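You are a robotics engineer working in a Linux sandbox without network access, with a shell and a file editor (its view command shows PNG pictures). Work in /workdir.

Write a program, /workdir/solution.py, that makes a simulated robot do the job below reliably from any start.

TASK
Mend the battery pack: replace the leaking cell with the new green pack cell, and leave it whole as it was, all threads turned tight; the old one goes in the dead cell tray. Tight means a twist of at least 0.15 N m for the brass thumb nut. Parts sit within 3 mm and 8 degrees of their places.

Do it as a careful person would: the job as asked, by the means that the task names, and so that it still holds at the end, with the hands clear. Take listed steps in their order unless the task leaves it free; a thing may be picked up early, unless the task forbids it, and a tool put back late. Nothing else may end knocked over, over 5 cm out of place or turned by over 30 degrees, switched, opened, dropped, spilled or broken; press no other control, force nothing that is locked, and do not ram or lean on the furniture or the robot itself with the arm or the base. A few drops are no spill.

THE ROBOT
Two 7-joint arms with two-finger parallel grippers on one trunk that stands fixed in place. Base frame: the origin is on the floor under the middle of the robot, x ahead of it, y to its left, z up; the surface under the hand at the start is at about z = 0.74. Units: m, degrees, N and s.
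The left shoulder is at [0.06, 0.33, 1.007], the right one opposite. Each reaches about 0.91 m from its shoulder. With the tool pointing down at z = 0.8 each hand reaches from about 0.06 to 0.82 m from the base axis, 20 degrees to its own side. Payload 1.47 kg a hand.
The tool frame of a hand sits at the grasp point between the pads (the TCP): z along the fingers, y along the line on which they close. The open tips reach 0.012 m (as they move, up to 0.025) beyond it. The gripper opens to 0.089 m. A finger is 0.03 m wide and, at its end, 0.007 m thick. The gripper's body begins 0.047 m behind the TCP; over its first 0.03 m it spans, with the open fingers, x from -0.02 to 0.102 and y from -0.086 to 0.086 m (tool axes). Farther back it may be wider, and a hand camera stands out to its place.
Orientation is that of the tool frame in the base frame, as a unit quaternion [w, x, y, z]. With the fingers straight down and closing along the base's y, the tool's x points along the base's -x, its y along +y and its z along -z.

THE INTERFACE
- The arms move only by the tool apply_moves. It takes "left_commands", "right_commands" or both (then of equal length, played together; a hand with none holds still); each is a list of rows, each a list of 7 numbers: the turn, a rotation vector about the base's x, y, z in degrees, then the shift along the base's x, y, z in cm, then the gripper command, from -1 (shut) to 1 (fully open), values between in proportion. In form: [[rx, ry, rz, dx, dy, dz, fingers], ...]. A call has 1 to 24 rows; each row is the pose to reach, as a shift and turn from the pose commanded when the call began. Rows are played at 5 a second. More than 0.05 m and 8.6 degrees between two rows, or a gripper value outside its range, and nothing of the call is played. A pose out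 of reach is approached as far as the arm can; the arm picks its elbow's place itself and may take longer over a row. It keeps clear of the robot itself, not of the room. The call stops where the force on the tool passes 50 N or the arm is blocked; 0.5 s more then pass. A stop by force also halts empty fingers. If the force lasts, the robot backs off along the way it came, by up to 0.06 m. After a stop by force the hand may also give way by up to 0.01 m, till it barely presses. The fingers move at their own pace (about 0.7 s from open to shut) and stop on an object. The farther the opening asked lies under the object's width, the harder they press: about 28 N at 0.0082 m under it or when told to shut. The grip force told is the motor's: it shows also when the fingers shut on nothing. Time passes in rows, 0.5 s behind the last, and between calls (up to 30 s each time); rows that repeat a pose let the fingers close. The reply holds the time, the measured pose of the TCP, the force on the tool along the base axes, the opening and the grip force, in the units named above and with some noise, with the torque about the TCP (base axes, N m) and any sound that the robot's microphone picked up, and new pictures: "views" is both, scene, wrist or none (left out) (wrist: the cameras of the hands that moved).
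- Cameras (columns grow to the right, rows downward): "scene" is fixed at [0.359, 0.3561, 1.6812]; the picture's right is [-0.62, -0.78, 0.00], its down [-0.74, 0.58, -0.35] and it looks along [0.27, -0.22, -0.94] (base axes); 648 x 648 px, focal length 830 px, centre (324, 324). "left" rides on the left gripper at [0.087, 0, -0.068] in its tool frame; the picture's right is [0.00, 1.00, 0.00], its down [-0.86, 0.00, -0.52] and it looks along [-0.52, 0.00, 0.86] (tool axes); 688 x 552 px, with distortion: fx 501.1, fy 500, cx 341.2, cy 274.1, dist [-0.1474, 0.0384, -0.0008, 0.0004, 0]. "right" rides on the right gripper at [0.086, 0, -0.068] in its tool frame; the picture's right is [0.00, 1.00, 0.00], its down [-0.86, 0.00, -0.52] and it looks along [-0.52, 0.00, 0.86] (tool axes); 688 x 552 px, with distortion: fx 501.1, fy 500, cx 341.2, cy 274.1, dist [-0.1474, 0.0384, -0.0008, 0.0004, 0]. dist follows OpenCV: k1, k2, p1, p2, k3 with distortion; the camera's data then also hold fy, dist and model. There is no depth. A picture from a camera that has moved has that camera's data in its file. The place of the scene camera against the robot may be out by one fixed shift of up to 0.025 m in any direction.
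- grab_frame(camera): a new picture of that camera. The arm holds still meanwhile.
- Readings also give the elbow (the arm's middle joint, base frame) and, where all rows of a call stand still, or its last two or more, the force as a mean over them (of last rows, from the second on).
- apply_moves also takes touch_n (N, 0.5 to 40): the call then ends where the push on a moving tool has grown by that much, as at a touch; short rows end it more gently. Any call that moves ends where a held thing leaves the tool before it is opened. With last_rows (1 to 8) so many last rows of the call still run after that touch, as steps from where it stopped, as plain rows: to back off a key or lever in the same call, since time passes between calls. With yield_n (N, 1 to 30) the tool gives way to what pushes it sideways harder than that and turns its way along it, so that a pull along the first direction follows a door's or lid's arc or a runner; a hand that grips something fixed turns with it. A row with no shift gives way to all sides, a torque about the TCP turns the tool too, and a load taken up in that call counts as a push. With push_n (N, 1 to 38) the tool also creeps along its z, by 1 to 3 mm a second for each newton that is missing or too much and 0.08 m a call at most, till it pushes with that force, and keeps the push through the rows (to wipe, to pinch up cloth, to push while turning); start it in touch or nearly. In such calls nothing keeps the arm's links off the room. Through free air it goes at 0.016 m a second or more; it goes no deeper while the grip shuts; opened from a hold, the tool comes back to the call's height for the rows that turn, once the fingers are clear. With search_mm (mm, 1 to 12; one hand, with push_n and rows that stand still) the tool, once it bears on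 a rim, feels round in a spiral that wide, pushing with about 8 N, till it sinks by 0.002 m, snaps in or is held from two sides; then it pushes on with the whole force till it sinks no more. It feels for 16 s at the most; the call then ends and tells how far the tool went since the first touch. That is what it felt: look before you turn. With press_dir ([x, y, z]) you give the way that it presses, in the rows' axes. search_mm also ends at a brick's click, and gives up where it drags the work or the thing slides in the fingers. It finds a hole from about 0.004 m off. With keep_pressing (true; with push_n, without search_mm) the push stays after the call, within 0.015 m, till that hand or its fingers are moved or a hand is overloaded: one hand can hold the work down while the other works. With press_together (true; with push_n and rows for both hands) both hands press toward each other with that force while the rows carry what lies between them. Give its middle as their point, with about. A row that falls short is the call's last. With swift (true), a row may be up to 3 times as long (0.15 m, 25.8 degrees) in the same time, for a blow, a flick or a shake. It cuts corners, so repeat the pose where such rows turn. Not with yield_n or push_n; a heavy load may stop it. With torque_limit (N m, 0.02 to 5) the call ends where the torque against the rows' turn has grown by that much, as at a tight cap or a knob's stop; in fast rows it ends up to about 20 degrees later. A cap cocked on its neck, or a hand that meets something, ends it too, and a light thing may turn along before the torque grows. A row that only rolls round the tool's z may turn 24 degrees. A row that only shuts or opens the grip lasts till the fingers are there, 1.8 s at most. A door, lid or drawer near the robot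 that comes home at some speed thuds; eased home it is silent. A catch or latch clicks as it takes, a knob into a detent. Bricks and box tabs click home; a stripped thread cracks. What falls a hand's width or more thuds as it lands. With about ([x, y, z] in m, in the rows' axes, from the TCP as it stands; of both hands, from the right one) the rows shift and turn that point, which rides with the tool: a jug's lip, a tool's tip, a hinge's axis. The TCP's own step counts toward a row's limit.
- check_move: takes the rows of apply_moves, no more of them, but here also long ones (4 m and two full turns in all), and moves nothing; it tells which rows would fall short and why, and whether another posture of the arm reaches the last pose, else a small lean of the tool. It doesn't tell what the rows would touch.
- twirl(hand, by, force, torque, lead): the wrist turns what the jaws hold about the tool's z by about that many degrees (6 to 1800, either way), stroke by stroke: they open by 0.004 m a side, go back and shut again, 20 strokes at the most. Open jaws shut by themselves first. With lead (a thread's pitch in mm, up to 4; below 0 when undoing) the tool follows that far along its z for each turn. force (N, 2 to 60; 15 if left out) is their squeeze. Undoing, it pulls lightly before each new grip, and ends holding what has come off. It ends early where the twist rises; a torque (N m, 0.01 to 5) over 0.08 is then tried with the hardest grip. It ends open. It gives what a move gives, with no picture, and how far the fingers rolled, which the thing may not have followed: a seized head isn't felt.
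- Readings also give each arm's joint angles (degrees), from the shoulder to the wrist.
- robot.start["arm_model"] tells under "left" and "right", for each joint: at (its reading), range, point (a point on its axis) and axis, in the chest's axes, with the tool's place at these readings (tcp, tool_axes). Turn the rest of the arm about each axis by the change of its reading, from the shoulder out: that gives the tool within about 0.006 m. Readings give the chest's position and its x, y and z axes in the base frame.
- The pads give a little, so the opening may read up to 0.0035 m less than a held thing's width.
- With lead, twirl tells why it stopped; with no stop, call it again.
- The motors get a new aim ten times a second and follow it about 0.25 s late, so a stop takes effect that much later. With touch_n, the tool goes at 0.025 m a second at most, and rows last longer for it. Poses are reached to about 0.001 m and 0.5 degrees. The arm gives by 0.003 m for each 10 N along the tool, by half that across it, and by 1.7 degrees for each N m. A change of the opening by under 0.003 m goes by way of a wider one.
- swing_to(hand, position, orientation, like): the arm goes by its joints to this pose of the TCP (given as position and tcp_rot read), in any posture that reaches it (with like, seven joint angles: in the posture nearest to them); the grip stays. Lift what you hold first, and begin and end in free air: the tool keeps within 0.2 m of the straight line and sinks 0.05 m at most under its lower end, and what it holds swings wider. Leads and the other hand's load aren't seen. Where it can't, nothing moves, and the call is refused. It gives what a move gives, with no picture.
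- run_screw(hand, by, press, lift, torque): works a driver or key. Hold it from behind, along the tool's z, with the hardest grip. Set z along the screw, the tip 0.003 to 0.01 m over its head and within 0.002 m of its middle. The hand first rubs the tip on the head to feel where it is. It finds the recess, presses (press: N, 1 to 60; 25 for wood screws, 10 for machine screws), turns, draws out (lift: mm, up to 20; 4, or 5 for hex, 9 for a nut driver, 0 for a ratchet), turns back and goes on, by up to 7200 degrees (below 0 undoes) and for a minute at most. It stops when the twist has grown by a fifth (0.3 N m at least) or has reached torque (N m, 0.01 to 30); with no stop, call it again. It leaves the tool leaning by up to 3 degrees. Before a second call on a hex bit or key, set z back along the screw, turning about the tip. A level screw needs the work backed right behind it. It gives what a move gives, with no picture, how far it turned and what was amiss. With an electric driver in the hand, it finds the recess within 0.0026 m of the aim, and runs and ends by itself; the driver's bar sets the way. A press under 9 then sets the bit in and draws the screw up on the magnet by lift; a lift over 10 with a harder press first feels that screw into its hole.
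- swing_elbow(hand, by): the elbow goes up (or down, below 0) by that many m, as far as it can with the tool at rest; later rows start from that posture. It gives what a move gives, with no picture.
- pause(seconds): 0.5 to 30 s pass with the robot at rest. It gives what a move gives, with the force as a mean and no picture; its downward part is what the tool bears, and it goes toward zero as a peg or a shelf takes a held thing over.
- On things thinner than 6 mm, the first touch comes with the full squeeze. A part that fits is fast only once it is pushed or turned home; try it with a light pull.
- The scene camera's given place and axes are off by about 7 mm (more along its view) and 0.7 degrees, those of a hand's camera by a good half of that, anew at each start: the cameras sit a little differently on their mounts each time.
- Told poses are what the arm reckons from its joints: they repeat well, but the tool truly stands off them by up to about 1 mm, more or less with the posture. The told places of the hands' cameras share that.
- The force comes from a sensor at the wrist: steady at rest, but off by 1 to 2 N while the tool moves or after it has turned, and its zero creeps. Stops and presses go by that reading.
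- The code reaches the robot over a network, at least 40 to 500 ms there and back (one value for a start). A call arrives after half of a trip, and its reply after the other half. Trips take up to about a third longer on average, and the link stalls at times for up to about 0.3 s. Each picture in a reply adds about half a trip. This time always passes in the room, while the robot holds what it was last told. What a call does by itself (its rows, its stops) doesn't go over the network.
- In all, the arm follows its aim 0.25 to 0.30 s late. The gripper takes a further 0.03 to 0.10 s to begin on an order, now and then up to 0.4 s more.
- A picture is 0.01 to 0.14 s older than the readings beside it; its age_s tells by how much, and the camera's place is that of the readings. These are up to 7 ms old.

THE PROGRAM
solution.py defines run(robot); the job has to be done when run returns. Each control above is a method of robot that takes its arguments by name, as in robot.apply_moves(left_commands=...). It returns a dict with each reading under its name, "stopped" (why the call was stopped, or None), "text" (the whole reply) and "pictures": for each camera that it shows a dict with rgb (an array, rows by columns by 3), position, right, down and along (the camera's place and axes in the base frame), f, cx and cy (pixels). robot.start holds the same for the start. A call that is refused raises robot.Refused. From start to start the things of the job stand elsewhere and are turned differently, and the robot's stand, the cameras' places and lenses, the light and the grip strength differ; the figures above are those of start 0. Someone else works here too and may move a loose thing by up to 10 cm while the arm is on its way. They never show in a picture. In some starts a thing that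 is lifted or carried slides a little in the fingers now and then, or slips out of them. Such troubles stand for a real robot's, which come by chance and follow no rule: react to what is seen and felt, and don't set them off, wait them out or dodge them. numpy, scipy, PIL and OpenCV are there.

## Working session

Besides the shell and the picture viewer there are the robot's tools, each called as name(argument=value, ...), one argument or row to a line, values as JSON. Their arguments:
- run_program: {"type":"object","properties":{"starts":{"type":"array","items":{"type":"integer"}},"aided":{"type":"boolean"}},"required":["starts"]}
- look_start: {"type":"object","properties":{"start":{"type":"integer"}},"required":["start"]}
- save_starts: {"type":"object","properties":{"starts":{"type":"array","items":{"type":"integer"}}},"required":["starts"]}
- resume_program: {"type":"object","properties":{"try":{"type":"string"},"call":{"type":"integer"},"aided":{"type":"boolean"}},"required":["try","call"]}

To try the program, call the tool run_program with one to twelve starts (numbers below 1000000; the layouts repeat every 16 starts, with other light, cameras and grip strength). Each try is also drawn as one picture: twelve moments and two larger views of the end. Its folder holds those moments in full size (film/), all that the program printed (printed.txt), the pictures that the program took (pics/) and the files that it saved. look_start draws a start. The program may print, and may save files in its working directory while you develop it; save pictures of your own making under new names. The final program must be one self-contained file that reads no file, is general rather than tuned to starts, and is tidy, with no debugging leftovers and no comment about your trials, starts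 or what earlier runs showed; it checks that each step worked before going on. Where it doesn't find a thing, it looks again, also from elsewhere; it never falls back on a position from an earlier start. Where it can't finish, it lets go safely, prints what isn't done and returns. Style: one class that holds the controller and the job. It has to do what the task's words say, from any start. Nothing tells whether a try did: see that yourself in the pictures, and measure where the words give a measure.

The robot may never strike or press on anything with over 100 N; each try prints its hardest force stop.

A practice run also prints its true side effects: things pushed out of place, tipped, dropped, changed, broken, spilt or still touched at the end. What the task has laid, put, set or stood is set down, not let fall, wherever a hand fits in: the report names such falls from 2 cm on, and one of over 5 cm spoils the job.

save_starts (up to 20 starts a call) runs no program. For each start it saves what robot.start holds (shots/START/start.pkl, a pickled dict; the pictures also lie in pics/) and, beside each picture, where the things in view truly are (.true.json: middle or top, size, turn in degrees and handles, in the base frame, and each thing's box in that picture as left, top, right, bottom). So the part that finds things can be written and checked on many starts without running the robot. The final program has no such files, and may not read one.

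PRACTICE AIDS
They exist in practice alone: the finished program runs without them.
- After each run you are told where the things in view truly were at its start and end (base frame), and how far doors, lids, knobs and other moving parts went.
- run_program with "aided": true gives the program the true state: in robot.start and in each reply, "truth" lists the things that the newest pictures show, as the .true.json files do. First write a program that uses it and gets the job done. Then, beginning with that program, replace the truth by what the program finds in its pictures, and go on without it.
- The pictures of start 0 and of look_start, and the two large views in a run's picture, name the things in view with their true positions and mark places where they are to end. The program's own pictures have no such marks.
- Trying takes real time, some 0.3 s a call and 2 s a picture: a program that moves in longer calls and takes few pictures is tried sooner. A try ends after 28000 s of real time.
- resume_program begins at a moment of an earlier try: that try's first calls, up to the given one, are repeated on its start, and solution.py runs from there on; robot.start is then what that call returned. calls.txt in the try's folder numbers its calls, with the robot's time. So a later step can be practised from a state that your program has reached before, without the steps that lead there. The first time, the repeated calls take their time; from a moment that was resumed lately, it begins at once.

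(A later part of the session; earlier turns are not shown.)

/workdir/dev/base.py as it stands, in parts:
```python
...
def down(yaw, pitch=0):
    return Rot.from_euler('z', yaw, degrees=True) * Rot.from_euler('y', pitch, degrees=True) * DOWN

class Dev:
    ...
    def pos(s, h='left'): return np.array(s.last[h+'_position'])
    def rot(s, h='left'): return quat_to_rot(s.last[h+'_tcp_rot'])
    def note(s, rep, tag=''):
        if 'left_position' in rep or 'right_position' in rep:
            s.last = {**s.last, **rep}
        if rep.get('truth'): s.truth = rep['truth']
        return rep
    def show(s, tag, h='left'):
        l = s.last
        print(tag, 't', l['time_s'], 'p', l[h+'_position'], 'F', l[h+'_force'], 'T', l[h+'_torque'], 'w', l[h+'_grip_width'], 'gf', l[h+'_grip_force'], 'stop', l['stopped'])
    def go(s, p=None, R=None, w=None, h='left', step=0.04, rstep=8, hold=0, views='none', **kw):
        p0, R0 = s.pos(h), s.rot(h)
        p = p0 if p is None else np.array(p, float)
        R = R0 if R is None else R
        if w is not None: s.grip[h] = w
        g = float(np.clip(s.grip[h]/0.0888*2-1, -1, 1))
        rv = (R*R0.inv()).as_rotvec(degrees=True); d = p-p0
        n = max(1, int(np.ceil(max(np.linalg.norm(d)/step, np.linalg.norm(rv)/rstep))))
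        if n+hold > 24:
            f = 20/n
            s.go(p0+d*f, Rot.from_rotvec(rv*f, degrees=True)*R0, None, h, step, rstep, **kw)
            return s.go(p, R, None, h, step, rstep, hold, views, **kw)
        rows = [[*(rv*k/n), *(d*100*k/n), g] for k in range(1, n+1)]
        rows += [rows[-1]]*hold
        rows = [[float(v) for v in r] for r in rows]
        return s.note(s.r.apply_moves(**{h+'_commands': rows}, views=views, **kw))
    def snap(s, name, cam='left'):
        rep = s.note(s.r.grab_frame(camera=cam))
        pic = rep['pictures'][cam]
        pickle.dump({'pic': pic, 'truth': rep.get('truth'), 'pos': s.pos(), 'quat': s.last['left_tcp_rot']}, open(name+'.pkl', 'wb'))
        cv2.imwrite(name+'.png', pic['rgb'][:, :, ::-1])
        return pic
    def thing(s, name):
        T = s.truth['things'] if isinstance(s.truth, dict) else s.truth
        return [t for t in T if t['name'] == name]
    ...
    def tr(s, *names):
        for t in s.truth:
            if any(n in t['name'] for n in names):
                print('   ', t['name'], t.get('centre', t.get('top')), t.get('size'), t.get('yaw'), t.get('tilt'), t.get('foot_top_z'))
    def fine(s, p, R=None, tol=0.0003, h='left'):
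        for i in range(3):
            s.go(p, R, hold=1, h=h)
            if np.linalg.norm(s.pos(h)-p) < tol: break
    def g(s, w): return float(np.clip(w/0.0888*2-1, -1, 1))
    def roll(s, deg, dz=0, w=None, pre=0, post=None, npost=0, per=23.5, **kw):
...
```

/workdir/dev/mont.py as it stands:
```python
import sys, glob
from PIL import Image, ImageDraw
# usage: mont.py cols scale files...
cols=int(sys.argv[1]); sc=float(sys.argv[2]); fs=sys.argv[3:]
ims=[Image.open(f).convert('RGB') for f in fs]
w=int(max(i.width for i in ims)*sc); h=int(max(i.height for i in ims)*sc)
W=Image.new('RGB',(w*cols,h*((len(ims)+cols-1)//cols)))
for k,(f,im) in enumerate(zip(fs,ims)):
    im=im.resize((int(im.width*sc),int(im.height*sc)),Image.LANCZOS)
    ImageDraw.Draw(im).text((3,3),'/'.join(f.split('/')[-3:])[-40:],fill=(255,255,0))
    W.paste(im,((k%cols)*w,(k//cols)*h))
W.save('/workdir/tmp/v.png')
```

```bash
cd /workdir; cut -c1-210 runs/006_start0/printed.txt | head -62
```

```text
park t 222.3 p [0.3495, -0.3503, 1.0997] F [-0.3, 0.9, 0.1] T [-0.13, -0.04, 0.0] w 0.0888 gf 0.1 stop None
set t 226.8 p [0.5004, 0.4005, 0.7684] F [0.1, -0.1, 0.1] T [0.02, 0.0, 0.0] w 0.0236 gf 28.4 stop stopped in row 7 (left hand): the force on the tool changed by as much as was asked; the commanded pose now lie
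at t 234.7 p [0.5189, 0.1326, 0.8279] F [0.0, 0.3, 0.2] T [-0.03, 0.0, 0.0] w 0.0336 gf 0.0 stop None
[-87.9, -63.3, 94.8, 115.5, 67.4, 74.6, 160.7]
shut t 235.9 p [0.518, 0.1336, 0.828] F [-1.5, 1.8, 0.6] T [-0.02, 0.05, 0.03] w 0.0236 gf 28.1 stop None
open t 237.1 p [0.5189, 0.133, 0.8281] F [0.1, 0.1, 0.0] T [-0.01, 0.03, 0.0] w 0.0336 gf 0.1 stop None
back t 240.1 p [0.5187, 0.1332, 0.8285] F [0.0, 0.7, 0.6] T [-0.03, -0.07, -0.06] w 0.0336 gf 0.2 stop None
89.6762945895163 [-106.3, -26.7, 126.5, 119.3, 28.7, 47.8, -87.1]
shut t 241.1 p [0.5189, 0.1331, 0.8287] F [0.5, 0.5, 0.5] T [-0.04, -0.08, -0.08] w 0.0236 gf 28.1 stop None
undo t 244.1 p [0.5185, 0.133, 0.8295] F [-0.5, 0.2, -0.1] T [0.03, -0.01, -0.02] w 0.0236 gf 27.7 stop None
0.34423716307808555 [-87.6, -63.8, 94.2, 115.6, 67.8, 75.1, 161.0]
open t 245.1 p [0.5186, 0.1329, 0.8296] F [0.2, 0.0, 0.1] T [0.0, 0.03, 0.0] w 0.0336 gf 0.0 stop None
    battery pack base [0.535, 0.194, 0.776] [0.154, 0.128, 0.072] -105.0 0 [0.74, 0.812]
    brass thumb nut [0.518, 0.132, 0.81] [0.024, 0.024, 0.015] 165.0 0 [0.802, 0.817]
back t 248.3 p [0.5185, 0.1332, 0.8297] F [0.2, 0.6, 0.7] T [-0.04, -0.04, -0.05] w 0.0336 gf 0.1 stop None
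90.0 [-105.7, -26.9, 125.8, 119.2, 29.1, 48.3, -87.1]
shut t 249.3 p [0.5183, 0.1331, 0.8295] F [-0.8, 0.4, 1.2] T [0.01, -0.06, -0.06] w 0.0236 gf 27.4 stop None
undo t 252.3 p [0.5188, 0.1334, 0.8306] F [-1.0, 0.4, 2.8] T [0.0, 0.0, 0.01] w 0.0236 gf 27.7 stop None
0.3437767397042796 [-87.6, -64.1, 93.9, 115.5, 67.9, 75.5, 160.9]
open t 253.2 p [0.5187, 0.1335, 0.8295] F [-0.1, 0.0, 0.3] T [0.0, -0.01, 0.0] w 0.0336 gf 0.1 stop None
    battery pack base [0.535, 0.194, 0.776] [0.154, 0.128, 0.072] -105.0 0 [0.74, 0.812]
    brass thumb nut [0.518, 0.133, 0.811] [0.024, 0.024, 0.015] 76.0 0 [0.803, 0.818]
back t 256.3 p [0.5185, 0.1326, 0.8298] F [0.2, 0.5, 0.2] T [-0.02, -0.06, -0.06] w 0.0336 gf 0.1 stop None
89.83745921755875 [-105.4, -27.2, 125.4, 119.1, 29.4, 48.5, -87.4]
shut t 257.3 p [0.5181, 0.1329, 0.8297] F [-0.2, 0.5, 0.6] T [-0.02, -0.04, -0.07] w 0.0236 gf 27.9 stop None
undo t 260.3 p [0.5185, 0.1333, 0.8307] F [-0.2, 0.7, 0.0] T [0.01, 0.08, 0.02] w 0.0236 gf 28.2 stop None
0.11459335431961447 [-87.5, -64.3, 93.8, 115.6, 68.0, 75.6, 160.6]
open t 261.3 p [0.5185, 0.1332, 0.8307] F [0.3, -0.1, 0.0] T [0.02, 0.06, 0.0] w 0.0336 gf 0.2 stop None
    battery pack base [0.535, 0.194, 0.776] [0.154, 0.128, 0.072] -105.0 0 [0.74, 0.812]
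    brass thumb nut [0.518, 0.132, 0.811] [0.024, 0.024, 0.015] -13.0 0 [0.804, 0.819]
back t 264.4 p [0.5186, 0.1322, 0.8308] F [-0.3, 0.0, 0.4] T [0.06, -0.11, -0.06] w 0.0336 gf 0.0 stop None
89.67583544452644 [-104.8, -27.3, 124.8, 119.0, 29.7, 48.7, -87.8]
shut t 265.4 p [0.5181, 0.1331, 0.8308] F [-2.3, 0.6, 0.9] T [-0.01, -0.03, -0.06] w 0.0236 gf 27.7 stop None
undo t 268.4 p [0.5185, 0.133, 0.8318] F [-0.4, 1.0, 0.0] T [0.02, 0.0, 0.03] w 0.0236 gf 28.1 stop None
0.2287278826206804 [-87.4, -64.3, 93.6, 115.5, 67.9, 75.7, 160.8]
open t 269.4 p [0.5185, 0.1327, 0.8319] F [0.1, 0.0, -0.1] T [0.0, 0.01, 0.0] w 0.0336 gf 0.0 stop None
    battery pack base [0.535, 0.194, 0.776] [0.154, 0.128, 0.072] -105.0 0 [0.74, 0.812]
    brass thumb nut [0.518, 0.132, 0.812] [0.024, 0.024, 0.015] -103.0 0 [0.804, 0.819]
back t 272.5 p [0.5184, 0.1333, 0.831] F [-0.2, 0.2, 0.5] T [0.02, -0.1, -0.06] w 0.0336 gf 0.0 stop None
89.99954149254361 [-103.8, -28.1, 123.5, 118.9, 30.8, 49.2, -88.3]
shut t 273.6 p [0.5184, 0.1333, 0.8313] F [-0.7, 0.2, 0.8] T [-0.01, -0.03, -0.09] w 0.0236 gf 28.2 stop None
undo t 276.6 p [0.5184, 0.1336, 0.8324] F [0.0, 0.2, 0.0] T [0.07, 0.01, -0.03] w 0.0236 gf 27.5 stop None
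0.11493621395879247 [-87.5, -64.6, 93.4, 115.5, 68.2, 76.1, 160.5]
open t 277.6 p [0.5183, 0.1333, 0.8324] F [0.2, -0.2, -0.2] T [0.04, 0.03, -0.01] w 0.0336 gf 0.1 stop None
    battery pack base [0.535, 0.194, 0.776] [0.154, 0.128, 0.072] -105.0 0 [0.74, 0.812]
    brass thumb nut [0.518, 0.133, 0.812] [0.024, 0.024, 0.015] 168.0 0 [0.805, 0.82]
back t 280.8 p [0.5186, 0.1335, 0.8322] F [0.1, -0.2, 0.6] T [0.08, -0.07, -0.06] w 0.0336 gf 0.1 stop None
90.0 [-103.5, -28.1, 123.1, 118.9, 30.9, 49.3, -88.4]
shut t 281.8 p [0.5182, 0.1337, 0.8324] F [-2.0, 0.2, 0.7] T [0.04, -0.04, -0.07] w 0.0236 gf 27.9 stop None
undo t 284.8 p [0.5188, 0.1335, 0.8333] F [0.3, 1.0, 0.1] T [0.04, 0.03, 0.02] w 0.0236 gf 28.4 stop None
0.22918647943479614 [-87.5, -64.8, 93.1, 115.4, 68.3, 76.4, 160.5]
open t 285.8 p [0.5186, 0.133, 0.8333] F [0.2, -0.1, 0.2] T [0.01, 0.03, 0.0] w 0.0336 gf 0.1 stop None
    battery pack base [0.535, 0.195, 0.776] [0.154, 0.128, 0.072] -105.0 0 [0.74, 0.812]
    brass thumb nut [0.518, 0.133, 0.813] [0.024, 0.024, 0.015] 79.0 0 [0.805, 0.82]
back t 288.9 p [0.5186, 0.1328, 0.8327] F [-0.2, 0.4, 0.1] T [0.01, -0.1, -0.05] w 0.0336 gf 0.1 stop None
89.91884455921235 [-103.3, -28.1, 122.9, 118.8, 31.0, 49.5, -88.5]
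shut t 290.1 p [0.5185, 0.1327, 0.8326] F [-1.0, 0.0, 0.2] T [0.05, -0.08, -0.07] w 0.0236 gf 27.8 stop None
undo t 293.0 p [0.5184, 0.1327, 0.8338] F [-0.1, 0.1, -0.3] T [0.04, 0.03, 0.01] w 0.0236 gf 27.9 stop None
0.2296446178427971 [-87.3, -64.9, 93.0, 115.5, 68.4, 76.5, 160.6]
    battery pack base [0.535, 0.194, 0.776] [0.154, 0.128, 0.072] -105.0 0 [0.74, 0.812]
    brass thumb nut [0.518, 0.132, 0.814] [0.024, 0.024, 0.015] -11.0 0 [0.806, 0.821]
lift t 294.5 p [0.5181, 0.1326, 0.8338] F [-0.9, -0.2, 0.0] T [0.03, 0.01, -0.01] w 0.0236 gf 27.8 stop stopped in row 4 (left hand): the force on the tool changed by as much as was asked; the commanded pose no
```

```bash
cd /workdir; python3 - <<'EOF'
s=open('dev/base.py').read()
s=s.replace("""            s.go(p0+d*f, Rot.from_rotvec(rv*f, degrees=True)*R0, None, h, step, rstep, **kw)
""","""            rep = s.go(p0+d*f, Rot.from_rotvec(rv*f, degrees=True)*R0, None, h, step, rstep, **kw)
            if rep['stopped']: return rep
""")
s=s.replace("""    def note(s, rep, tag=''):
""","""    def note(s, rep, tag=''):
        s.n += 1
        if s.n > 200: raise RuntimeError('too many calls')
        if rep.get('stopped') and 'as much as was asked' not in rep['stopped']: print('STOP', rep['stopped'])
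""")
s=s.replace("'stop', l['stopped'])","'stop', (l['stopped'] or '')[:60])")
open('dev/base.py','w').write(s)
EOF
grep -n " 29[0-9]\.[0-9] s" runs/006_start0/calls.txt
cat dev/base.py > solution.py; cat >> solution.py <<'EOF'

def run(robot):
    d = Dev(robot)
    for i in range(4):
        d.go(w=0.034)
        rep = d.roll(-270)
        d.go(w=0.0)
        rep = d.roll(270, dz=0.0006); d.show('undo')
        p = d.pos()
        rep = d.go(p+[0,0,0.004], step=0.001, touch_n=2); d.show('lift')
        if not rep['stopped']: break
        d.go(p)
    else: return
    d.go(d.pos()+[0,0,0.03], step=0.01)
    d.snap('n'); d.tr('nut','base')
    d.go([0.55,0.40,0.86], down(0))
    d.go([0.55,0.40,0.777], down(0))
    d.go([0.55,0.40,0.76], step=0.0015, touch_n=2); d.show('set')
    d.go(w=0.04, hold=3)
    d.go([0.55,0.40,0.87])
    d.go([0.54,0.2,0.90], down(-15))
    d.snap('cover'); d.tr('nut','base','cover')
    b = d.thing('battery pack cover')[0]
    c = np.array(b['centre']); 
    d.go([c[0],c[1],0.87], down(b['yaw']))
    d.fine(np.array([c[0],c[1],0.8295]))
    d.snap('cover1')
    d.note(robot.pause(seconds=0.5)); print(d.last['left_mean force'])
    d.go(w=0, hold=1); d.show('grip')
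    rep = d.go([c[0],c[1],0.90], step=0.005, touch_n=8); d.show('lift')
    d.note(robot.pause(seconds=0.5)); print(d.last['left_mean force'])
    d.snap('cover2'); d.tr('pack')
    if rep['stopped']: return
    d.go([0.39,0.30,0.90], down(-90))
    d.go([0.39,0.30,0.82], down(-90))
    d.go([0.39,0.30,0.80], step=0.0015, touch_n=3); d.show('set')
    d.go(w=0.04, hold=3)
    d.go([0.39,0.30,0.90], w=0.0888)
    for k,y in enumerate([-15,-105,-195]):
        d.go(np.array([c[0],c[1],0.86])+down(y).apply([-0.0,0,0]), down(y))
        d.snap(f'in{k}')
    for t in d.truth: print(t)
EOF
```

```text
73:73 290.1 s apply_moves
74:74 293.0 s apply_moves
75:75 293.1 s grab_frame
76:76 294.5 s apply_moves
77:77 295.9 s apply_moves
78:78 297.9 s apply_moves
79:79 299.0 s apply_moves
```

resume_program(
  try="006_start0",
  call=75,
  aided=true,
)

```text
start 0: the program ran to its end; ended at 344 s after 35 calls; force stops 0; side effects: none; picture: runs/007_start0/film.png
truly, at the start (base frame, m): battery pack base middle [0.539, 0.198, 0.776], turned -110.0 degrees; battery pack cover middle [0.539, 0.198, 0.789], turned -110.0 degrees; green pack cell middle [0.57, 0.024, 0.749], turned -68.0 degrees; brass thumb nut middle [0.56, 0.258, 0.809], turned -110.0 degrees; brass thumb nut middle [0.517, 0.138, 0.809], turned -110.0 degrees; dead cell tray top [0.656, 0.395, 0.744], turned 90.0 degrees; battery box switch middle [0.686, -0.119, 0.827], turned to -12.0 degrees (shut -12.0, open 12.0); yellow rig plug middle [0.569, -0.094, 0.745], turned 90.0 degrees; yellow banana lead middle [0.458, -0.12, 0.742]; yellow rig plug middle [0.569, -0.146, 0.745], turned 90.0 degrees; battery box middle [0.716, -0.12, 0.782], turned -90.0 degrees; black rig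 plug middle [0.577, -0.204, 0.745], turned 90.0 degrees; black banana lead middle [0.466, -0.23, 0.742]; black rig plug middle [0.577, -0.256, 0.745], turned 90.0 degrees; ammeter middle [0.716, -0.252, 0.802], turned -90.0 degrees; spare cell holder middle [0.666, 0.27, 0.749], turned -90.0 degrees
truly, at the end (base frame, m): battery pack base middle [0.535, 0.194, 0.776], turned -105.0 degrees; battery pack cover middle [0.39, 0.299, 0.773], turned -90.0 degrees; green pack cell middle [0.503, 0.203, 0.761], turned -105.0 degrees; green pack cell middle [0.57, 0.024, 0.749], turned -68.0 degrees; green pack cell middle [0.567, 0.186, 0.761], turned -105.0 degrees; cell clamp bar middle [0.54, 0.212, 0.776], turned -105.0 degrees; cell clamp bar middle [0.53, 0.176, 0.776], turned -105.0 degrees; protection board middle [0.535, 0.194, 0.787], turned -105.0 degrees; brass thumb nut middle [0.502, 0.4, 0.747], turned -104.0 degrees; brass thumb nut middle [0.55, 0.399, 0.747], turned -100.0 degrees; dead cell tray top [0.656, 0.395, 0.744], turned 90.0 degrees; spare cell holder middle [0.666, 0.27, 0.749], turned -90.0 degrees; dead cell tray middle [0.656, 0.395, 0.752], turned -90.0 degrees; yellow rig plug middle [0.569, -0.094, 0.745], turned 90.0 degrees; battery pack leaflet middle [0.871, 0.185, 0.873], turned -81.0 degrees; yellow banana lead middle [0.458, -0.12, 0.742]
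truly, parts that move: battery box switch turns from -12 (shut) to 12 (open) degrees: -12 at the start, -12 to -12 on the way, -12 at the end
4, 1.005]
set t 332.3 p [0.3896, 0.2999, 0.8145] F [0.2, -0.1, 0.1] T [-0.03, 0.12, 0.0] w 0.016 gf 27.9 stop stopped in row 6 (left hand): the force on the tool changed 
{'name': 'battery pack base', 'centre': [0.535, 0.194, 0.776], 'size': [0.154, 0.128, 0.072], 'yaw': -105.0, 'tilt': 0, 'foot_top_z': [0.74, 0.812]}
{'name': 'battery pack cover', 'centre': [0.39, 0.299, 0.773], 'size': [0.154, 0.128, 0.066], 'yaw': -90.0, 'tilt': 0, 'foot_top_z': [0.74, 0.806]}
{'name': 'green pack cell', 'centre': [0.503, 0.203, 0.761], 'size': [0.065, 0.018, 0.018], 'yaw': -105.0, 'tilt': 0, 'foot_top_z': [0.752, 0.77]}
{'name': 'green pack cell', 'centre': [0.57, 0.024, 0.749], 'size': [0.065, 0.018, 0.018], 'yaw': -68.0, 'tilt': 0, 'foot_top_z': [0.74, 0.758]}
{'name': 'green pack cell', 'centre': [0.567, 0.186, 0.761], 'size': [0.065, 0.018, 0.018], 'yaw': -105.0, 'tilt': 0, 'foot_top_z': [0.752, 0.77]}
{'name': 'cell clamp bar', 'centre': [0.54, 0.212, 0.776], 'size': [0.01, 0.113, 0.01], 'yaw': -105.0, 'tilt': 0, 'foot_top_z': [0.771, 0.781]}
{'name': 'cell clamp bar', 'centre': [0.53, 0.176, 0.776], 'size': [0.01, 0.113, 0.01], 'yaw': -105.0, 'tilt': 0, 'foot_top_z': [0.771, 0.781]}
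{'name': 'protection board', 'centre': [0.535, 0.194, 0.787], 'size': [0.098, 0.044, 0.02], 'yaw': -105.0, 'tilt': 0, 'foot_top_z': [0.776, 0.797]}
{'name': 'brass thumb nut', 'centre': [0.502, 0.4, 0.747], 'size': [0.024, 0.024, 0.015], 'yaw': -104.0, 'tilt': 0, 'foot_top_z': [0.74, 0.755]}
{'name': 'brass thumb nut', 'centre': [0.55, 0.399, 0.747], 'size': [0.024, 0.024, 0.015], 'yaw': -100.0, 'tilt': 0, 'foot_top_z': [0.74, 0.755]}
{'name': 'dead cell tray', 'top': [0.656, 0.395, 0.744], 'size': [0.112, 0.078], 'yaw': 90.0}
{'name': 'spare cell holder', 'centre': [0.666, 0.27, 0.749], 'size': [0.09, 0.05, 0.019], 'yaw': -90.0, 'tilt': 0, 'foot_top_z': [0.74, 0.759]}
{'name': 'dead cell tray', 'centre': [0.656, 0.395, 0.752], 'size': [0.12, 0.085, 0.025], 'yaw': -90.0, 'tilt': 0, 'foot_top_z': [0.74, 0.765]}
{'name': 'yellow rig plug', 'centre': [0.569, -0.094, 0.745], 'size': [0.011, 0.011, 0.054], 'yaw': 90.0, 'tilt': 90, 'foot_top_z': [0.74, 0.751]}
{'name': 'battery pack leaflet', 'centre': [0.871, 0.185, 0.873], 'size': [0.42, 0.193, 0.265], 'yaw': -81.0, 'tilt': 0, 'foot_top_z': [0.74, 1.005]}
{'name': 'yellow banana lead', 'centre': [0.458, -0.12, 0.742], 'corners': [[0.391, -0.1, 0.742], [0.39, -0.135, 0.742], [0.544, -0.146, 0.745], [0.544, -0.094, 0.745]], 'top_z': 0.745}
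```

```bash
cd /workdir; cut -c1-170 runs/007_start0/printed.txt | grep -v '^{' | head -40; python3 dev/mont.py 2 1 runs/007_start0/{cover2,in0,in1,in2}.png
```

```text
undo t 301.1 p [0.519, 0.1333, 0.8354] F [1.1, -0.6, 1.7] T [0.02, -0.01, 0.0] w 0.0236 gf 27.8 stop 
lift t 302.7 p [0.519, 0.1337, 0.8386] F [0.1, 0.0, -0.2] T [0.0, -0.01, -0.01] w 0.0236 gf 27.7 stop 
    battery pack base [0.535, 0.194, 0.776] [0.154, 0.128, 0.072] -105.0 0 [0.74, 0.812]
    brass thumb nut [0.518, 0.133, 0.848] [0.024, 0.024, 0.015] -100.0 0 [0.84, 0.855]
set t 309.6 p [0.55, 0.4004, 0.7686] F [-0.2, 0.3, 0.3] T [-0.03, -0.02, -0.01] w 0.0236 gf 28.3 stop stopped in row 9 (left hand): the force on the tool changed 
    battery pack base [0.535, 0.194, 0.776] [0.154, 0.128, 0.072] -105.0 0 [0.74, 0.812]
    battery pack cover [0.535, 0.194, 0.789] [0.154, 0.128, 0.066] -105.0 0 [0.756, 0.822]
    brass thumb nut [0.55, 0.399, 0.747] [0.024, 0.024, 0.015] -100.0 0 [0.74, 0.755]
[-0.01, 0.53, 0.31]
grip t 323.2 p [0.5355, 0.1943, 0.8299] F [0.2, 0.3, 0.3] T [0.02, -0.07, -0.07] w 0.016 gf 27.8 stop 
lift t 326.8 p [0.5347, 0.194, 0.9005] F [0.1, -0.3, -1.2] T [0.05, 0.01, -0.01] w 0.016 gf 27.6 stop 
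[-0.06, -0.16, -1.19]
    battery pack base [0.535, 0.194, 0.776] [0.154, 0.128, 0.072] -105.0 0 [0.74, 0.812]
    battery pack cover [0.534, 0.194, 0.859] [0.154, 0.128, 0.066] -105.0 0 [0.826, 0.892]
    green pack cell [0.57, 0.024, 0.749] [0.065, 0.018, 0.018] -68.0 0 [0.74, 0.758]
    battery pack leaflet [0.871, 0.185, 0.873] [0.42, 0.193, 0.265] -81.0 0 [0.74, 1.005]
set t 332.3 p [0.3896, 0.2999, 0.8145] F [0.2, -0.1, 0.1] T [-0.03, 0.12, 0.0] w 0.016 gf 27.9 stop stopped in row 6 (left hand): the force on the tool changed 
```

View /workdir/tmp/v.png

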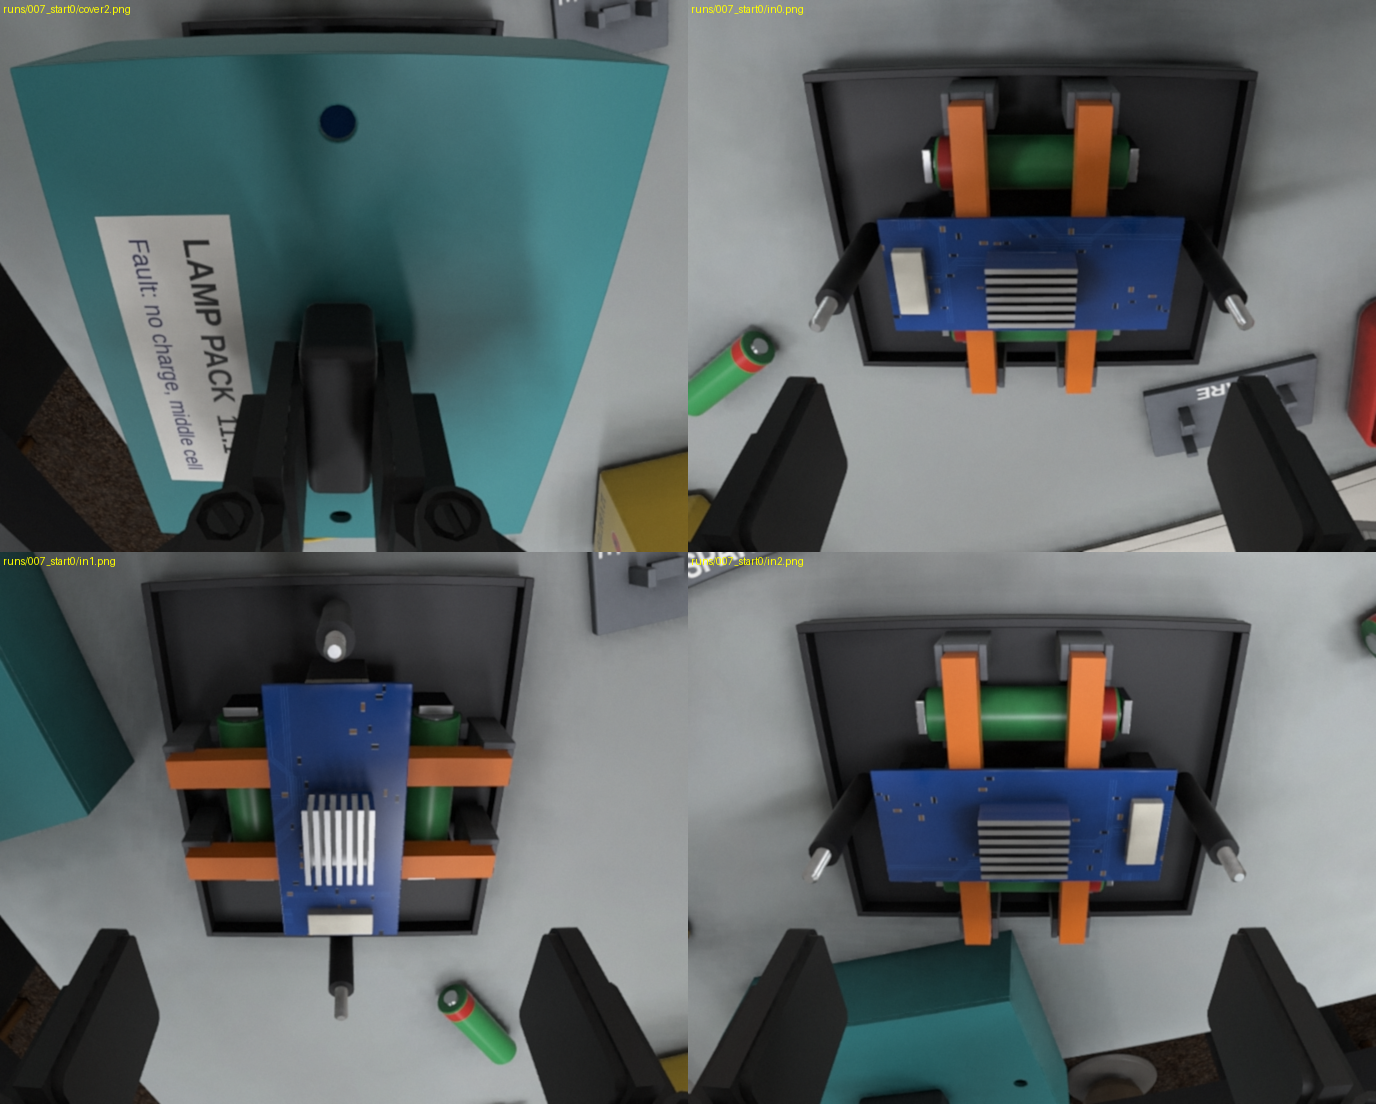

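```bash
cd /workdir; tail -2 runs/007_start0/calls.txt; cat >> dev/base.py <<'EOF'
    def mf(s, tag=''):
        s.note(s.r.pause(seconds=0.5)); print('  mean', tag, s.last['left_mean force'], s.pos())
    def looks(s, name, c, yaws, z=0.86):
        for k,y in enumerate(yaws):
            s.go([c[0],c[1],z], down(y), hold=1)
            s.snap(f'{name}{k}')
EOF
cat dev/base.py > solution.py; cat >> solution.py <<'EOF'

def run(robot):
    d = Dev(robot)
    c = np.array([0.535,0.194,0]); Y=-105
    P = lambda x,y,z: c+Rot.from_euler('z',Y,degrees=True).apply([x,y,z])
    d.go(P(0,0,0.86), down(Y), w=0.04)
    d.fine(P(0,0,0.811)); d.snap('b0'); d.mf()
    d.go(w=0, hold=1); d.show('grip')
    for k in range(8):
        rep = d.go(P(0,0,0.811+0.001*(k+1))); d.show('lift')
        if abs(rep['left_force'][2])>15: return
    d.go(P(0,0,0.87), step=0.01); d.mf(); d.snap('b1'); d.tr('board','base')
    d.go([0.40,0.12,0.87], down(-90))
    d.go([0.40,0.12,0.785])
    d.go([0.40,0.12,0.76], step=0.0015, touch_n=2); d.show('set')
    d.go(w=0.04, hold=2)
    d.go([0.40,0.12,0.86], w=0.0888); d.snap('b2'); d.tr('board','base')
    d.looks('nb', c, [-15,-105,-195], 0.85); d.tr('cell','bar')
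    for i,x in enumerate([0.0185,-0.0185]):
        d.go(P(x,0,0.85), down(Y+90), w=0.02)
        d.fine(P(x,0,0.7975)); d.snap(f'bar{i}0'); d.mf()
        d.go(w=0, hold=1); d.show('grip')
        for k in range(6):
            rep = d.go(P(x,0,0.7975+0.0015*(k+1))); d.show('lift')
            if abs(rep['left_force'][2])>15: return
        d.go(P(x,0,0.87), step=0.01); d.mf(); d.snap(f'bar{i}1'); d.tr('bar','base')
        q = [0.42, 0.02-0.04*i]
        d.go(q+[0.87], down(0))
        d.go(q+[0.775])
        d.go(q+[0.76], step=0.0015, touch_n=2); d.show('set')
        d.go(w=0.03, hold=2)
        d.go(q+[0.86], w=0.0888); d.snap(f'bar{i}2'); d.tr('bar','base')
    d.looks('nc', c, [-15,-105,-195], 0.84); d.tr('cell','bar')
EOF
```

```text
109 343.9 s apply_moves
110 344.0 s grab_frame
```

resume_program(
  try="007_start0",
  call=110,
  aided=true,
)

```text
start 0: the program ran to its end; ended at 439 s after 80 calls; force stops 1, the hardest at 58 N; side effects: none; picture: runs/008_start0/film.png
truly, at the start (base frame, m): battery pack base middle [0.539, 0.198, 0.776], turned -110.0 degrees; battery pack cover middle [0.539, 0.198, 0.789], turned -110.0 degrees; green pack cell middle [0.57, 0.024, 0.749], turned -68.0 degrees; brass thumb nut middle [0.56, 0.258, 0.809], turned -110.0 degrees; brass thumb nut middle [0.517, 0.138, 0.809], turned -110.0 degrees; dead cell tray top [0.656, 0.395, 0.744], turned 90.0 degrees; battery box switch middle [0.686, -0.119, 0.827], turned to -12.0 degrees (shut -12.0, open 12.0); yellow rig plug middle [0.569, -0.094, 0.745], turned 90.0 degrees; yellow banana lead middle [0.458, -0.12, 0.742]; yellow rig plug middle [0.569, -0.146, 0.745], turned 90.0 degrees; battery box middle [0.716, -0.12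, 0.782], turned -90.0 degrees; black rig plug middle [0.577, -0.204, 0.745], turned 90.0 degrees; black banana lead middle [0.466, -0.23, 0.742]; black rig plug middle [0.577, -0.256, 0.745], turned 90.0 degrees; ammeter middle [0.716, -0.252, 0.802], turned -90.0 degrees; spare cell holder middle [0.666, 0.27, 0.749], turned -90.0 degrees
truly, at the end (base frame, m): battery pack base middle [0.4, 0.132, 0.776], turned -90.0 degrees; battery pack cover middle [0.39, 0.299, 0.773], turned -90.0 degrees; green pack cell middle [0.57, 0.024, 0.749], turned -68.0 degrees; green pack cell middle [0.433, 0.132, 0.761], turned -90.0 degrees; cell clamp bar middle [0.4, 0.151, 0.776], turned -90.0 degrees; cell clamp bar middle [0.4, 0.113, 0.776], turned -90.0 degrees; protection board middle [0.4, 0.132, 0.787], turned -90.0 degrees; brass thumb nut middle [0.502, 0.4, 0.747], turned -104.0 degrees; brass thumb nut middle [0.55, 0.399, 0.747], turned -100.0 degrees; leaking cell middle [0.4, 0.132, 0.761], turned -90.0 degrees; dead cell tray top [0.656, 0.395, 0.744], turned 90.0 degrees; spare cell holder middle [0.666, 0.27, 0.749], turned -90.0 degrees; dead cell tray middle [0.656, 0.395, 0.752], turned -90.0 degrees; yellow rig plug middle [0.569, -0.094, 0.745], turned 90.0 degrees; battery pack leaflet middle [0.871, 0.185, 0.873], turned -81.0 degrees; yellow banana lead middle [0.458, -0.12, 0.742]
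truly, parts that move: battery box switch turns from -12 (shut) to 12 (open) degrees: -12 at the start, -12 to -12 on the way, -12 at the end
99, 0.776] [0.01, 0.113, 0.01] -90.0 0 [0.771, 0.781]
set t 402.6 p [0.4197, 0.0193, 0.7646] F [0.4, -0.1, 0.3] T [0.02, 0.08, 0.01] w 0.0 gf 22.9 stop stopped in row 10 (left hand): the force on the tool changed
    battery pack base [0.4, 0.132, 0.776] [0.154, 0.128, 0.072] -90.0 0 [0.74, 0.812]
    cell clamp bar [0.4, 0.151, 0.776] [0.01, 0.113, 0.01] -90.0 0 [0.771, 0.781]
    cell clamp bar [0.4, 0.113, 0.776] [0.01, 0.113, 0.01] -90.0 0 [0.771, 0.781]
  mean  [-0.03, -0.03, 0.32] [0.5393 0.2123 0.7975]
grip t 413.1 p [0.5393, 0.2123, 0.7976] F [-0.1, 0.1, 0.2] T [-0.01, 0.0, 0.02] w 0.0 gf 22.6 stop 
lift t 414.1 p [0.5401, 0.2116, 0.7985] F [-0.2, -0.1, 0.1] T [0.02, -0.01, 0.01] w 0.0 gf 22.5 stop 
lift t 415.0 p [0.5399, 0.2116, 0.8009] F [0.0, 0.2, -0.2] T [-0.03, 0.01, 0.0] w 0.0 gf 22.8 stop 
lift t 415.9 p [0.5391, 0.2123, 0.802] F [-0.1, -0.1, -0.2] T [0.02, 0.01, 0.01] w 0.0 gf 22.4 stop 
lift t 416.9 p [0.54, 0.2115, 0.8031] F [-0.1, 0.0, -0.2] T [0.01, -0.01, 0.0] w 0.0 gf 22.6 stop 
lift t 417.8 p [0.5406, 0.2125, 0.8054] F [0.1, -0.4, 0.0] T [0.05, 0.03, 0.0] w 0.0 gf 22.5 stop 
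lift t 418.7 p [0.5393, 0.2114, 0.8067] F [0.2, -0.3, 0.3] T [0.05, 0.04, 0.01] w 0.0 gf 22.9 stop 
  mean  [0.12, -0.17, 0.01] [0.5394 0.2115 0.8698]
    battery pack base [0.4, 0.132, 0.776] [0.154, 0.128, 0.072] -90.0 0 [0.74, 0.812]
    cell clamp bar [0.4, 0.151, 0.776] [0.01, 0.113, 0.01] -90.0 0 [0.771, 0.781]
    cell clamp bar [0.4, 0.113, 0.776] [0.01, 0.113, 0.01] -90.0 0 [0.771, 0.781]
set t 427.9 p [0.4195, -0.0211, 0.7635] F [0.1, 0.0, 0.3] T [0.0, 0.04, -0.01] w 0.0 gf 22.6 stop stopped in row 10 (left hand): the force on the tool changed
    battery pack base [0.4, 0.132, 0.776] [0.154, 0.128, 0.072] -90.0 0 [0.74, 0.812]
    cell clamp bar [0.4, 0.113, 0.776] [0.01, 0.113, 0.01] -90.0 0 [0.771, 0.781]
    green pack cell [0.57, 0.024, 0.749] [0.065, 0.018, 0.018] -68.0 0 [0.74, 0.758]
    green pack cell [0.433, 0.132, 0.761] [0.065, 0.018, 0.018] -90.0 0 [0.752, 0.77]
    cell clamp bar [0.4, 0.151, 0.776] [0.01, 0.113, 0.01] -90.0 0 [0.771, 0.781]
    cell clamp bar [0.4, 0.113, 0.776] [0.01, 0.113, 0.01] -90.0 0 [0.771, 0.781]
    leaking cell [0.4, 0.132, 0.761] [0.065, 0.018, 0.018] -90.0 0 [0.752, 0.77]
    dead cell tray [0.656, 0.395, 0.744] [0.112, 0.078] 90.0 None None
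    spare cell holder [0.666, 0.27, 0.749] [0.09, 0.05, 0.019] -90.0 0 [0.74, 0.759]
    dead cell tray [0.656, 0.395, 0.752] [0.12, 0.085, 0.025] -90.0 0 [0.74, 0.765]
```

```bash
cd /workdir; cut -c1-150 runs/008_start0/printed.txt
```

```text
  mean  [0.08, 0.01, 0.17] [0.536  0.1941 0.8117]
grip t 352.8 p [0.5358, 0.1942, 0.8116] F [-1.1, 0.7, 0.2] T [0.01, 0.02, 0.01] w 0.022 gf 28.0 stop 
lift t 353.5 p [0.5357, 0.1941, 0.8116] F [1.8, 2.0, -0.2] T [-0.01, 0.03, -0.01] w 0.022 gf 27.5 stop 
lift t 354.3 p [0.5339, 0.1933, 0.8116] F [0.5, -0.2, -1.7] T [-0.05, -0.01, -0.04] w 0.022 gf 28.0 stop 
lift t 355.1 p [0.5354, 0.1948, 0.8138] F [0.4, 0.1, -4.1] T [0.0, 0.04, -0.01] w 0.022 gf 28.0 stop 
lift t 355.9 p [0.5349, 0.1941, 0.8157] F [0.2, -0.1, -4.2] T [0.03, 0.03, -0.01] w 0.022 gf 27.8 stop 
lift t 356.7 p [0.5349, 0.194, 0.8156] F [0.2, -0.1, -4.0] T [0.02, 0.02, -0.01] w 0.022 gf 27.5 stop 
lift t 357.5 p [0.5348, 0.1937, 0.8184] F [0.0, 0.0, -4.0] T [0.0, 0.0, -0.01] w 0.022 gf 27.8 stop 
lift t 358.2 p [0.5346, 0.1938, 0.8183] F [0.4, 0.1, -4.2] T [-0.01, 0.04, -0.02] w 0.022 gf 27.6 stop 
lift t 359.0 p [0.5364, 0.194, 0.8189] F [0.1, 0.0, -4.2] T [0.0, 0.0, -0.03] w 0.022 gf 27.8 stop 
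  mean  [-0.27, 0.16, -4.44] [0.5344 0.1939 0.8694]
    battery pack base [0.535, 0.194, 0.834] [0.154, 0.128, 0.072] -105.0 0 [0.798, 0.87]
    protection board [0.535, 0.194, 0.845] [0.098, 0.044, 0.02] -105.0 0 [0.834, 0.855]
STOP stopped in row 3 (left hand): the force on the tool passed its limit at 58 N (the readings are from after the stop); the commanded pose is now th
set t 365.9 p [0.4022, 0.1187, 0.8087] F [-0.1, 0.0, -3.2] T [0.01, -0.04, 0.0] w 0.022 gf 27.8 stop stopped in row 2 (left hand): the force on the to
    battery pack base [0.402, 0.118, 0.776] [0.154, 0.128, 0.072] -90.0 0 [0.74, 0.812]
    protection board [0.402, 0.118, 0.787] [0.098, 0.044, 0.02] -90.0 0 [0.776, 0.797]
    green pack cell [0.57, 0.024, 0.749] [0.065, 0.018, 0.018] -68.0 0 [0.74, 0.758]
    green pack cell [0.435, 0.118, 0.761] [0.065, 0.018, 0.018] -90.0 0 [0.752, 0.77]
    cell clamp bar [0.402, 0.137, 0.776] [0.01, 0.113, 0.01] -90.0 0 [0.771, 0.781]
    cell clamp bar [0.402, 0.099, 0.776] [0.01, 0.113, 0.01] -90.0 0 [0.771, 0.781]
    leaking cell [0.402, 0.118, 0.761] [0.065, 0.018, 0.018] -90.0 0 [0.752, 0.77]
    dead cell tray [0.656, 0.395, 0.744] [0.112, 0.078] 90.0 None None
    spare cell holder [0.666, 0.27, 0.749] [0.09, 0.05, 0.019] -90.0 0 [0.74, 0.759]
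    dead cell tray [0.656, 0.395, 0.752] [0.12, 0.085, 0.025] -90.0 0 [0.74, 0.765]
  mean  [0.22, -0.34, -0.48] [0.5312 0.1765 0.7977]
grip t 389.4 p [0.5308, 0.1761, 0.7976] F [0.0, -0.3, -0.5] T [-0.03, 0.08, 0.08] w 0.0 gf 22.5 stop 
lift t 390.1 p [0.5299, 0.1764, 0.7986] F [0.0, -0.5, -0.5] T [0.02, 0.09, 0.06] w 0.0 gf 22.8 stop 
lift t 390.9 p [0.5304, 0.1759, 0.8006] F [0.3, -0.6, -0.4] T [0.01, 0.13, 0.06] w 0.0 gf 22.3 stop 
lift t 391.7 p [0.5304, 0.1763, 0.8018] F [0.3, -0.5, -0.6] T [0.01, 0.12, 0.07] w 0.0 gf 22.6 stop 
lift t 392.5 p [0.5301, 0.1762, 0.8039] F [0.1, -0.6, -0.8] T [0.03, 0.09, 0.07] w 0.0 gf 22.6 stop 
lift t 393.3 p [0.5304, 0.1758, 0.805] F [0.3, -0.3, -0.8] T [-0.02, 0.14, 0.05] w 0.0 gf 22.2 stop 
lift t 394.1 p [0.5303, 0.1761, 0.8061] F [0.0, -0.5, -0.8] T [0.0, 0.09, 0.07] w 0.0 gf 23.2 stop 
  mean  [0.31, -0.29, -0.28] [0.5295 0.177  0.8701]
    battery pack base [0.402, 0.118, 0.776] [0.154, 0.128, 0.072] -90.0 0 [0.74, 0.812]
    cell clamp bar [0.402, 0.137, 0.776] [0.01, 0.113, 0.01] -90.0 0 [0.771, 0.781]
    cell clamp bar [0.402, 0.099, 0.776] [0.01, 0.113, 0.01] -90.0 0 [0.771, 0.781]
set t 402.6 p [0.4197, 0.0193, 0.7646] F [0.4, -0.1, 0.3] T [0.02, 0.08, 0.01] w 0.0 gf 22.9 stop stopped in row 10 (left hand): the force on the tool
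    battery pack base [0.4, 0.132, 0.776] [0.154, 0.128, 0.072] -90.0 0 [0.74, 0.812]
    cell clamp bar [0.4, 0.151, 0.776] [0.01, 0.113, 0.01] -90.0 0 [0.771, 0.781]
    cell clamp bar [0.4, 0.113, 0.776] [0.01, 0.113, 0.01] -90.0 0 [0.771, 0.781]
  mean  [-0.03, -0.03, 0.32] [0.5393 0.2123 0.7975]
grip t 413.1 p [0.5393, 0.2123, 0.7976] F [-0.1, 0.1, 0.2] T [-0.01, 0.0, 0.02] w 0.0 gf 22.6 stop 
lift t 414.1 p [0.5401, 0.2116, 0.7985] F [-0.2, -0.1, 0.1] T [0.02, -0.01, 0.01] w 0.0 gf 22.5 stop 
lift t 415.0 p [0.5399, 0.2116, 0.8009] F [0.0, 0.2, -0.2] T [-0.03, 0.01, 0.0] w 0.0 gf 22.8 stop 
lift t 415.9 p [0.5391, 0.2123, 0.802] F [-0.1, -0.1, -0.2] T [0.02, 0.01, 0.01] w 0.0 gf 22.4 stop 
lift t 416.9 p [0.54, 0.2115, 0.8031] F [-0.1, 0.0, -0.2] T [0.01, -0.01, 0.0] w 0.0 gf 22.6 stop 
lift t 417.8 p [0.5406, 0.2125, 0.8054] F [0.1, -0.4, 0.0] T [0.05, 0.03, 0.0] w 0.0 gf 22.5 stop 
lift t 418.7 p [0.5393, 0.2114, 0.8067] F [0.2, -0.3, 0.3] T [0.05, 0.04, 0.01] w 0.0 gf 22.9 stop 
  mean  [0.12, -0.17, 0.01] [0.5394 0.2115 0.8698]
    battery pack base [0.4, 0.132, 0.776] [0.154, 0.128, 0.072] -90.0 0 [0.74, 0.812]
    cell clamp bar [0.4, 0.151, 0.776] [0.01, 0.113, 0.01] -90.0 0 [0.771, 0.781]
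    cell clamp bar [0.4, 0.113, 0.776] [0.01, 0.113, 0.01] -90.0 0 [0.771, 0.781]
set t 427.9 p [0.4195, -0.0211, 0.7635] F [0.1, 0.0, 0.3] T [0.0, 0.04, -0.01] w 0.0 gf 22.6 stop stopped in row 10 (left hand): the force on the tool
    battery pack base [0.4, 0.132, 0.776] [0.154, 0.128, 0.072] -90.0 0 [0.74, 0.812]
    cell clamp bar [0.4, 0.113, 0.776] [0.01, 0.113, 0.01] -90.0 0 [0.771, 0.781]
    green pack cell [0.57, 0.024, 0.749] [0.065, 0.018, 0.018] -68.0 0 [0.74, 0.758]
    green pack cell [0.433, 0.132, 0.761] [0.065, 0.018, 0.018] -90.0 0 [0.752, 0.77]
    cell clamp bar [0.4, 0.151, 0.776] [0.01, 0.113, 0.01] -90.0 0 [0.771, 0.781]
    cell clamp bar [0.4, 0.113, 0.776] [0.01, 0.113, 0.01] -90.0 0 [0.771, 0.781]
    leaking cell [0.4, 0.132, 0.761] [0.065, 0.018, 0.018] -90.0 0 [0.752, 0.77]
    dead cell tray [0.656, 0.395, 0.744] [0.112, 0.078] 90.0 None None
    spare cell holder [0.666, 0.27, 0.749] [0.09, 0.05, 0.019] -90.0 0 [0.74, 0.759]
    dead cell tray [0.656, 0.395, 0.752] [0.12, 0.085, 0.025] -90.0 0 [0.74, 0.765]
```

```bash
cd /workdir; cat >> dev/base.py <<'EOF'
    def check(s, poses, h='left', w=0):
        p0, R0 = s.pos(h), s.rot(h)
        rows = [[*map(float,(R*R0.inv()).as_rotvec(degrees=True)), *map(float,(np.array(p)-p0)*100), s.g(w)] for p,R in poses]
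        return s.r.check_move(**{h+'_commands': rows})

def lean(az, th, side=1):
    a, t = np.radians(az), np.radians(th)
    z = -np.array([np.cos(a)*np.sin(t), np.sin(a)*np.sin(t), np.cos(t)])
    x = side*np.array([-np.sin(a), np.cos(a), 0])
    return Rot.from_matrix(np.c_[x, np.cross(z, x), z])
EOF
cat dev/base.py > solution.py; cat >> solution.py <<'EOF'

def run(robot):
    d = Dev(robot)
    c = np.array([0.535,0.194,0]); Y=-105
    P = lambda x,y,z: c+Rot.from_euler('z',Y,degrees=True).apply([x,y,z])
    d.go(P(0,0,0.86), down(Y), w=0.034)
    d.go(P(0,0,0.811))
    print(d.last['left_joint angles'], d.last['left_elbow'])
    d.go([0.42,-0.15,1.0], h='right', w=0)
    first=True
    for az in (-105,-130,-150):
      for side in (1,-1):
        for th in (25,35,45,55):
            R = lean(az, th, side); zt = R.apply([0,0,1]); tip = P(0.052,-0.038,0.750)
            p = tip-zt*0.025
            rep = d.check([(p-zt*0.12+[0,0,0.03],R),(p+[0,0,0.03],R),(p,R)], h='right')
            if first: print(rep); first=False
            print(az, side, th, rep['text'][:400])
EOF
```

```text
(no output)
```

resume_program(
  try="007_start0",
  call=110,
)

```text
start 0: the program ran to its end; ended at 351 s after 27 calls; force stops 0; side effects: none; picture: runs/009_start0/film.png
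truly, at the start (base frame, m): battery pack base middle [0.539, 0.198, 0.776], turned -110.0 degrees; battery pack cover middle [0.539, 0.198, 0.789], turned -110.0 degrees; green pack cell middle [0.57, 0.024, 0.749], turned -68.0 degrees; brass thumb nut middle [0.56, 0.258, 0.809], turned -110.0 degrees; brass thumb nut middle [0.517, 0.138, 0.809], turned -110.0 degrees; dead cell tray top [0.656, 0.395, 0.744], turned 90.0 degrees; battery box switch middle [0.686, -0.119, 0.827], turned to -12.0 degrees (shut -12.0, open 12.0); yellow rig plug middle [0.569, -0.094, 0.745], turned 90.0 degrees; yellow banana lead middle [0.458, -0.12, 0.742]; yellow rig plug middle [0.569, -0.146, 0.745], turned 90.0 degrees; battery box middle [0.716, -0.12, 0.782], turned -90.0 degrees; black rig plug middle [0.577, -0.204, 0.745], turned 90.0 degrees; black banana lead middle [0.466, -0.23, 0.742]; black rig plug middle [0.577, -0.256, 0.745], turned 90.0 degrees; ammeter middle [0.716, -0.252, 0.802], turned -90.0 degrees; spare cell holder middle [0.666, 0.27, 0.749], turned -90.0 degrees
truly, at the end (base frame, m): battery pack base middle [0.535, 0.194, 0.776], turned -105.0 degrees; battery pack cover middle [0.39, 0.299, 0.773], turned -90.0 degrees; green pack cell middle [0.503, 0.203, 0.761], turned -105.0 degrees; green pack cell middle [0.57, 0.024, 0.749], turned -68.0 degrees; green pack cell middle [0.567, 0.186, 0.761], turned -105.0 degrees; cell clamp bar middle [0.54, 0.212, 0.776], turned -105.0 degrees; cell clamp bar middle [0.53, 0.176, 0.776], turned -105.0 degrees; protection board middle [0.535, 0.194, 0.787], turned -105.0 degrees; brass thumb nut middle [0.502, 0.4, 0.747], turned -104.0 degrees; brass thumb nut middle [0.55, 0.399, 0.747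], turned -100.0 degrees; dead cell tray top [0.656, 0.395, 0.744], turned 90.0 degrees; spare cell holder middle [0.666, 0.27, 0.749], turned -90.0 degrees; dead cell tray middle [0.656, 0.395, 0.752], turned -90.0 degrees; yellow banana lead middle [0.458, -0.12, 0.742]; black banana lead middle [0.466, -0.23, 0.742]; yellow rig plug middle [0.569, -0.146, 0.745], turned 90.0 degrees
truly, parts that move: battery box switch turns from -12 (shut) to 12 (open) degrees: -12 at the start, -12 to -12 on the way, -12 at the end
 the last pose)', 'right hand would fall short': 'row 1, 2, 3 (row 1: joint 7 at its end (1 is at the shoulder); short by 0.128 m and 80.0 degrees; another posture of the arm reaches the last pose)', 'pictures': {}}
-105 1 25 right hand would fall short: row 1, 2, 3 (row 1: joint 7 at its end (1 is at the shoulder); short by 0.128 m and 80.0 degrees; another posture of the arm reaches the last pose)
-105 1 35 right hand would fall short: row 1, 2, 3 (row 1: joint 7 at its end (1 is at the shoulder); short by 0.116 m and 78.0 degrees; another posture of the arm reaches the last pose)
-105 1 45 right hand would fall short: row 1, 2, 3 (row 1: joint 7 at its end (1 is at the shoulder); short by 0.103 m and 73.0 degrees; another posture of the arm reaches the last pose)
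-105 1 55 every row is in reach
-105 -1 25 every row is in reach
-105 -1 35 every row is in reach
-105 -1 45 every row is in reach
-105 -1 55 every row is in reach
-130 1 25 right hand would fall short: row 1, 2, 3 (row 1: joint 7 at its end (1 is at the shoulder); short by 0.097 m and 51.0 degrees; another posture of the arm reaches the last pose)
-130 1 35 right hand would fall short: row 1, 2, 3 (row 1: joint 7 at its end (1 is at the shoulder); short by 0.082 m and 45.0 degrees; another posture of the arm reaches the last pose)
-130 1 45 every row is in reach
-130 1 55 every row is in reach
-130 -1 25 every row is in reach
-130 -1 35 every row is in reach
-130 -1 45 every row is in reach
-130 -1 55 every row is in reach
-150 1 25 right hand would fall short: row 1, 2, 3 (row 1: the arm would meet the other arm; short by 0.087 m and 36.0 degrees; another posture of the arm reaches the last pose)
-150 1 35 right hand would fall short: row 1, 2, 3 (row 1: the arm would meet the other arm; short by 0.111 m and 49.0 degrees; another posture of the arm reaches the last pose)
-150 1 45 right hand would fall short: row 1, 2, 3 (row 1: the arm would meet the other arm; short by 0.128 m and 58.0 degrees; another posture of the arm reaches the last pose)
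-150 1 55 every row is in reach
-150 -1 25 right hand would fall short: row 1, 2, 3 (row 1: the arm would meet the other arm; short by 0.049 m and 11.0 degrees; another posture of the arm reaches the last pose)
-150 -1 35 right hand would fall short: row 1, 2, 3 (row 1: the arm would meet the other arm; short by 0.028 m and 7.0 degrees; another posture of the arm reaches the last pose)
-150 -1 45 every row is in reach
-150 -1 55 every row is in reach
```

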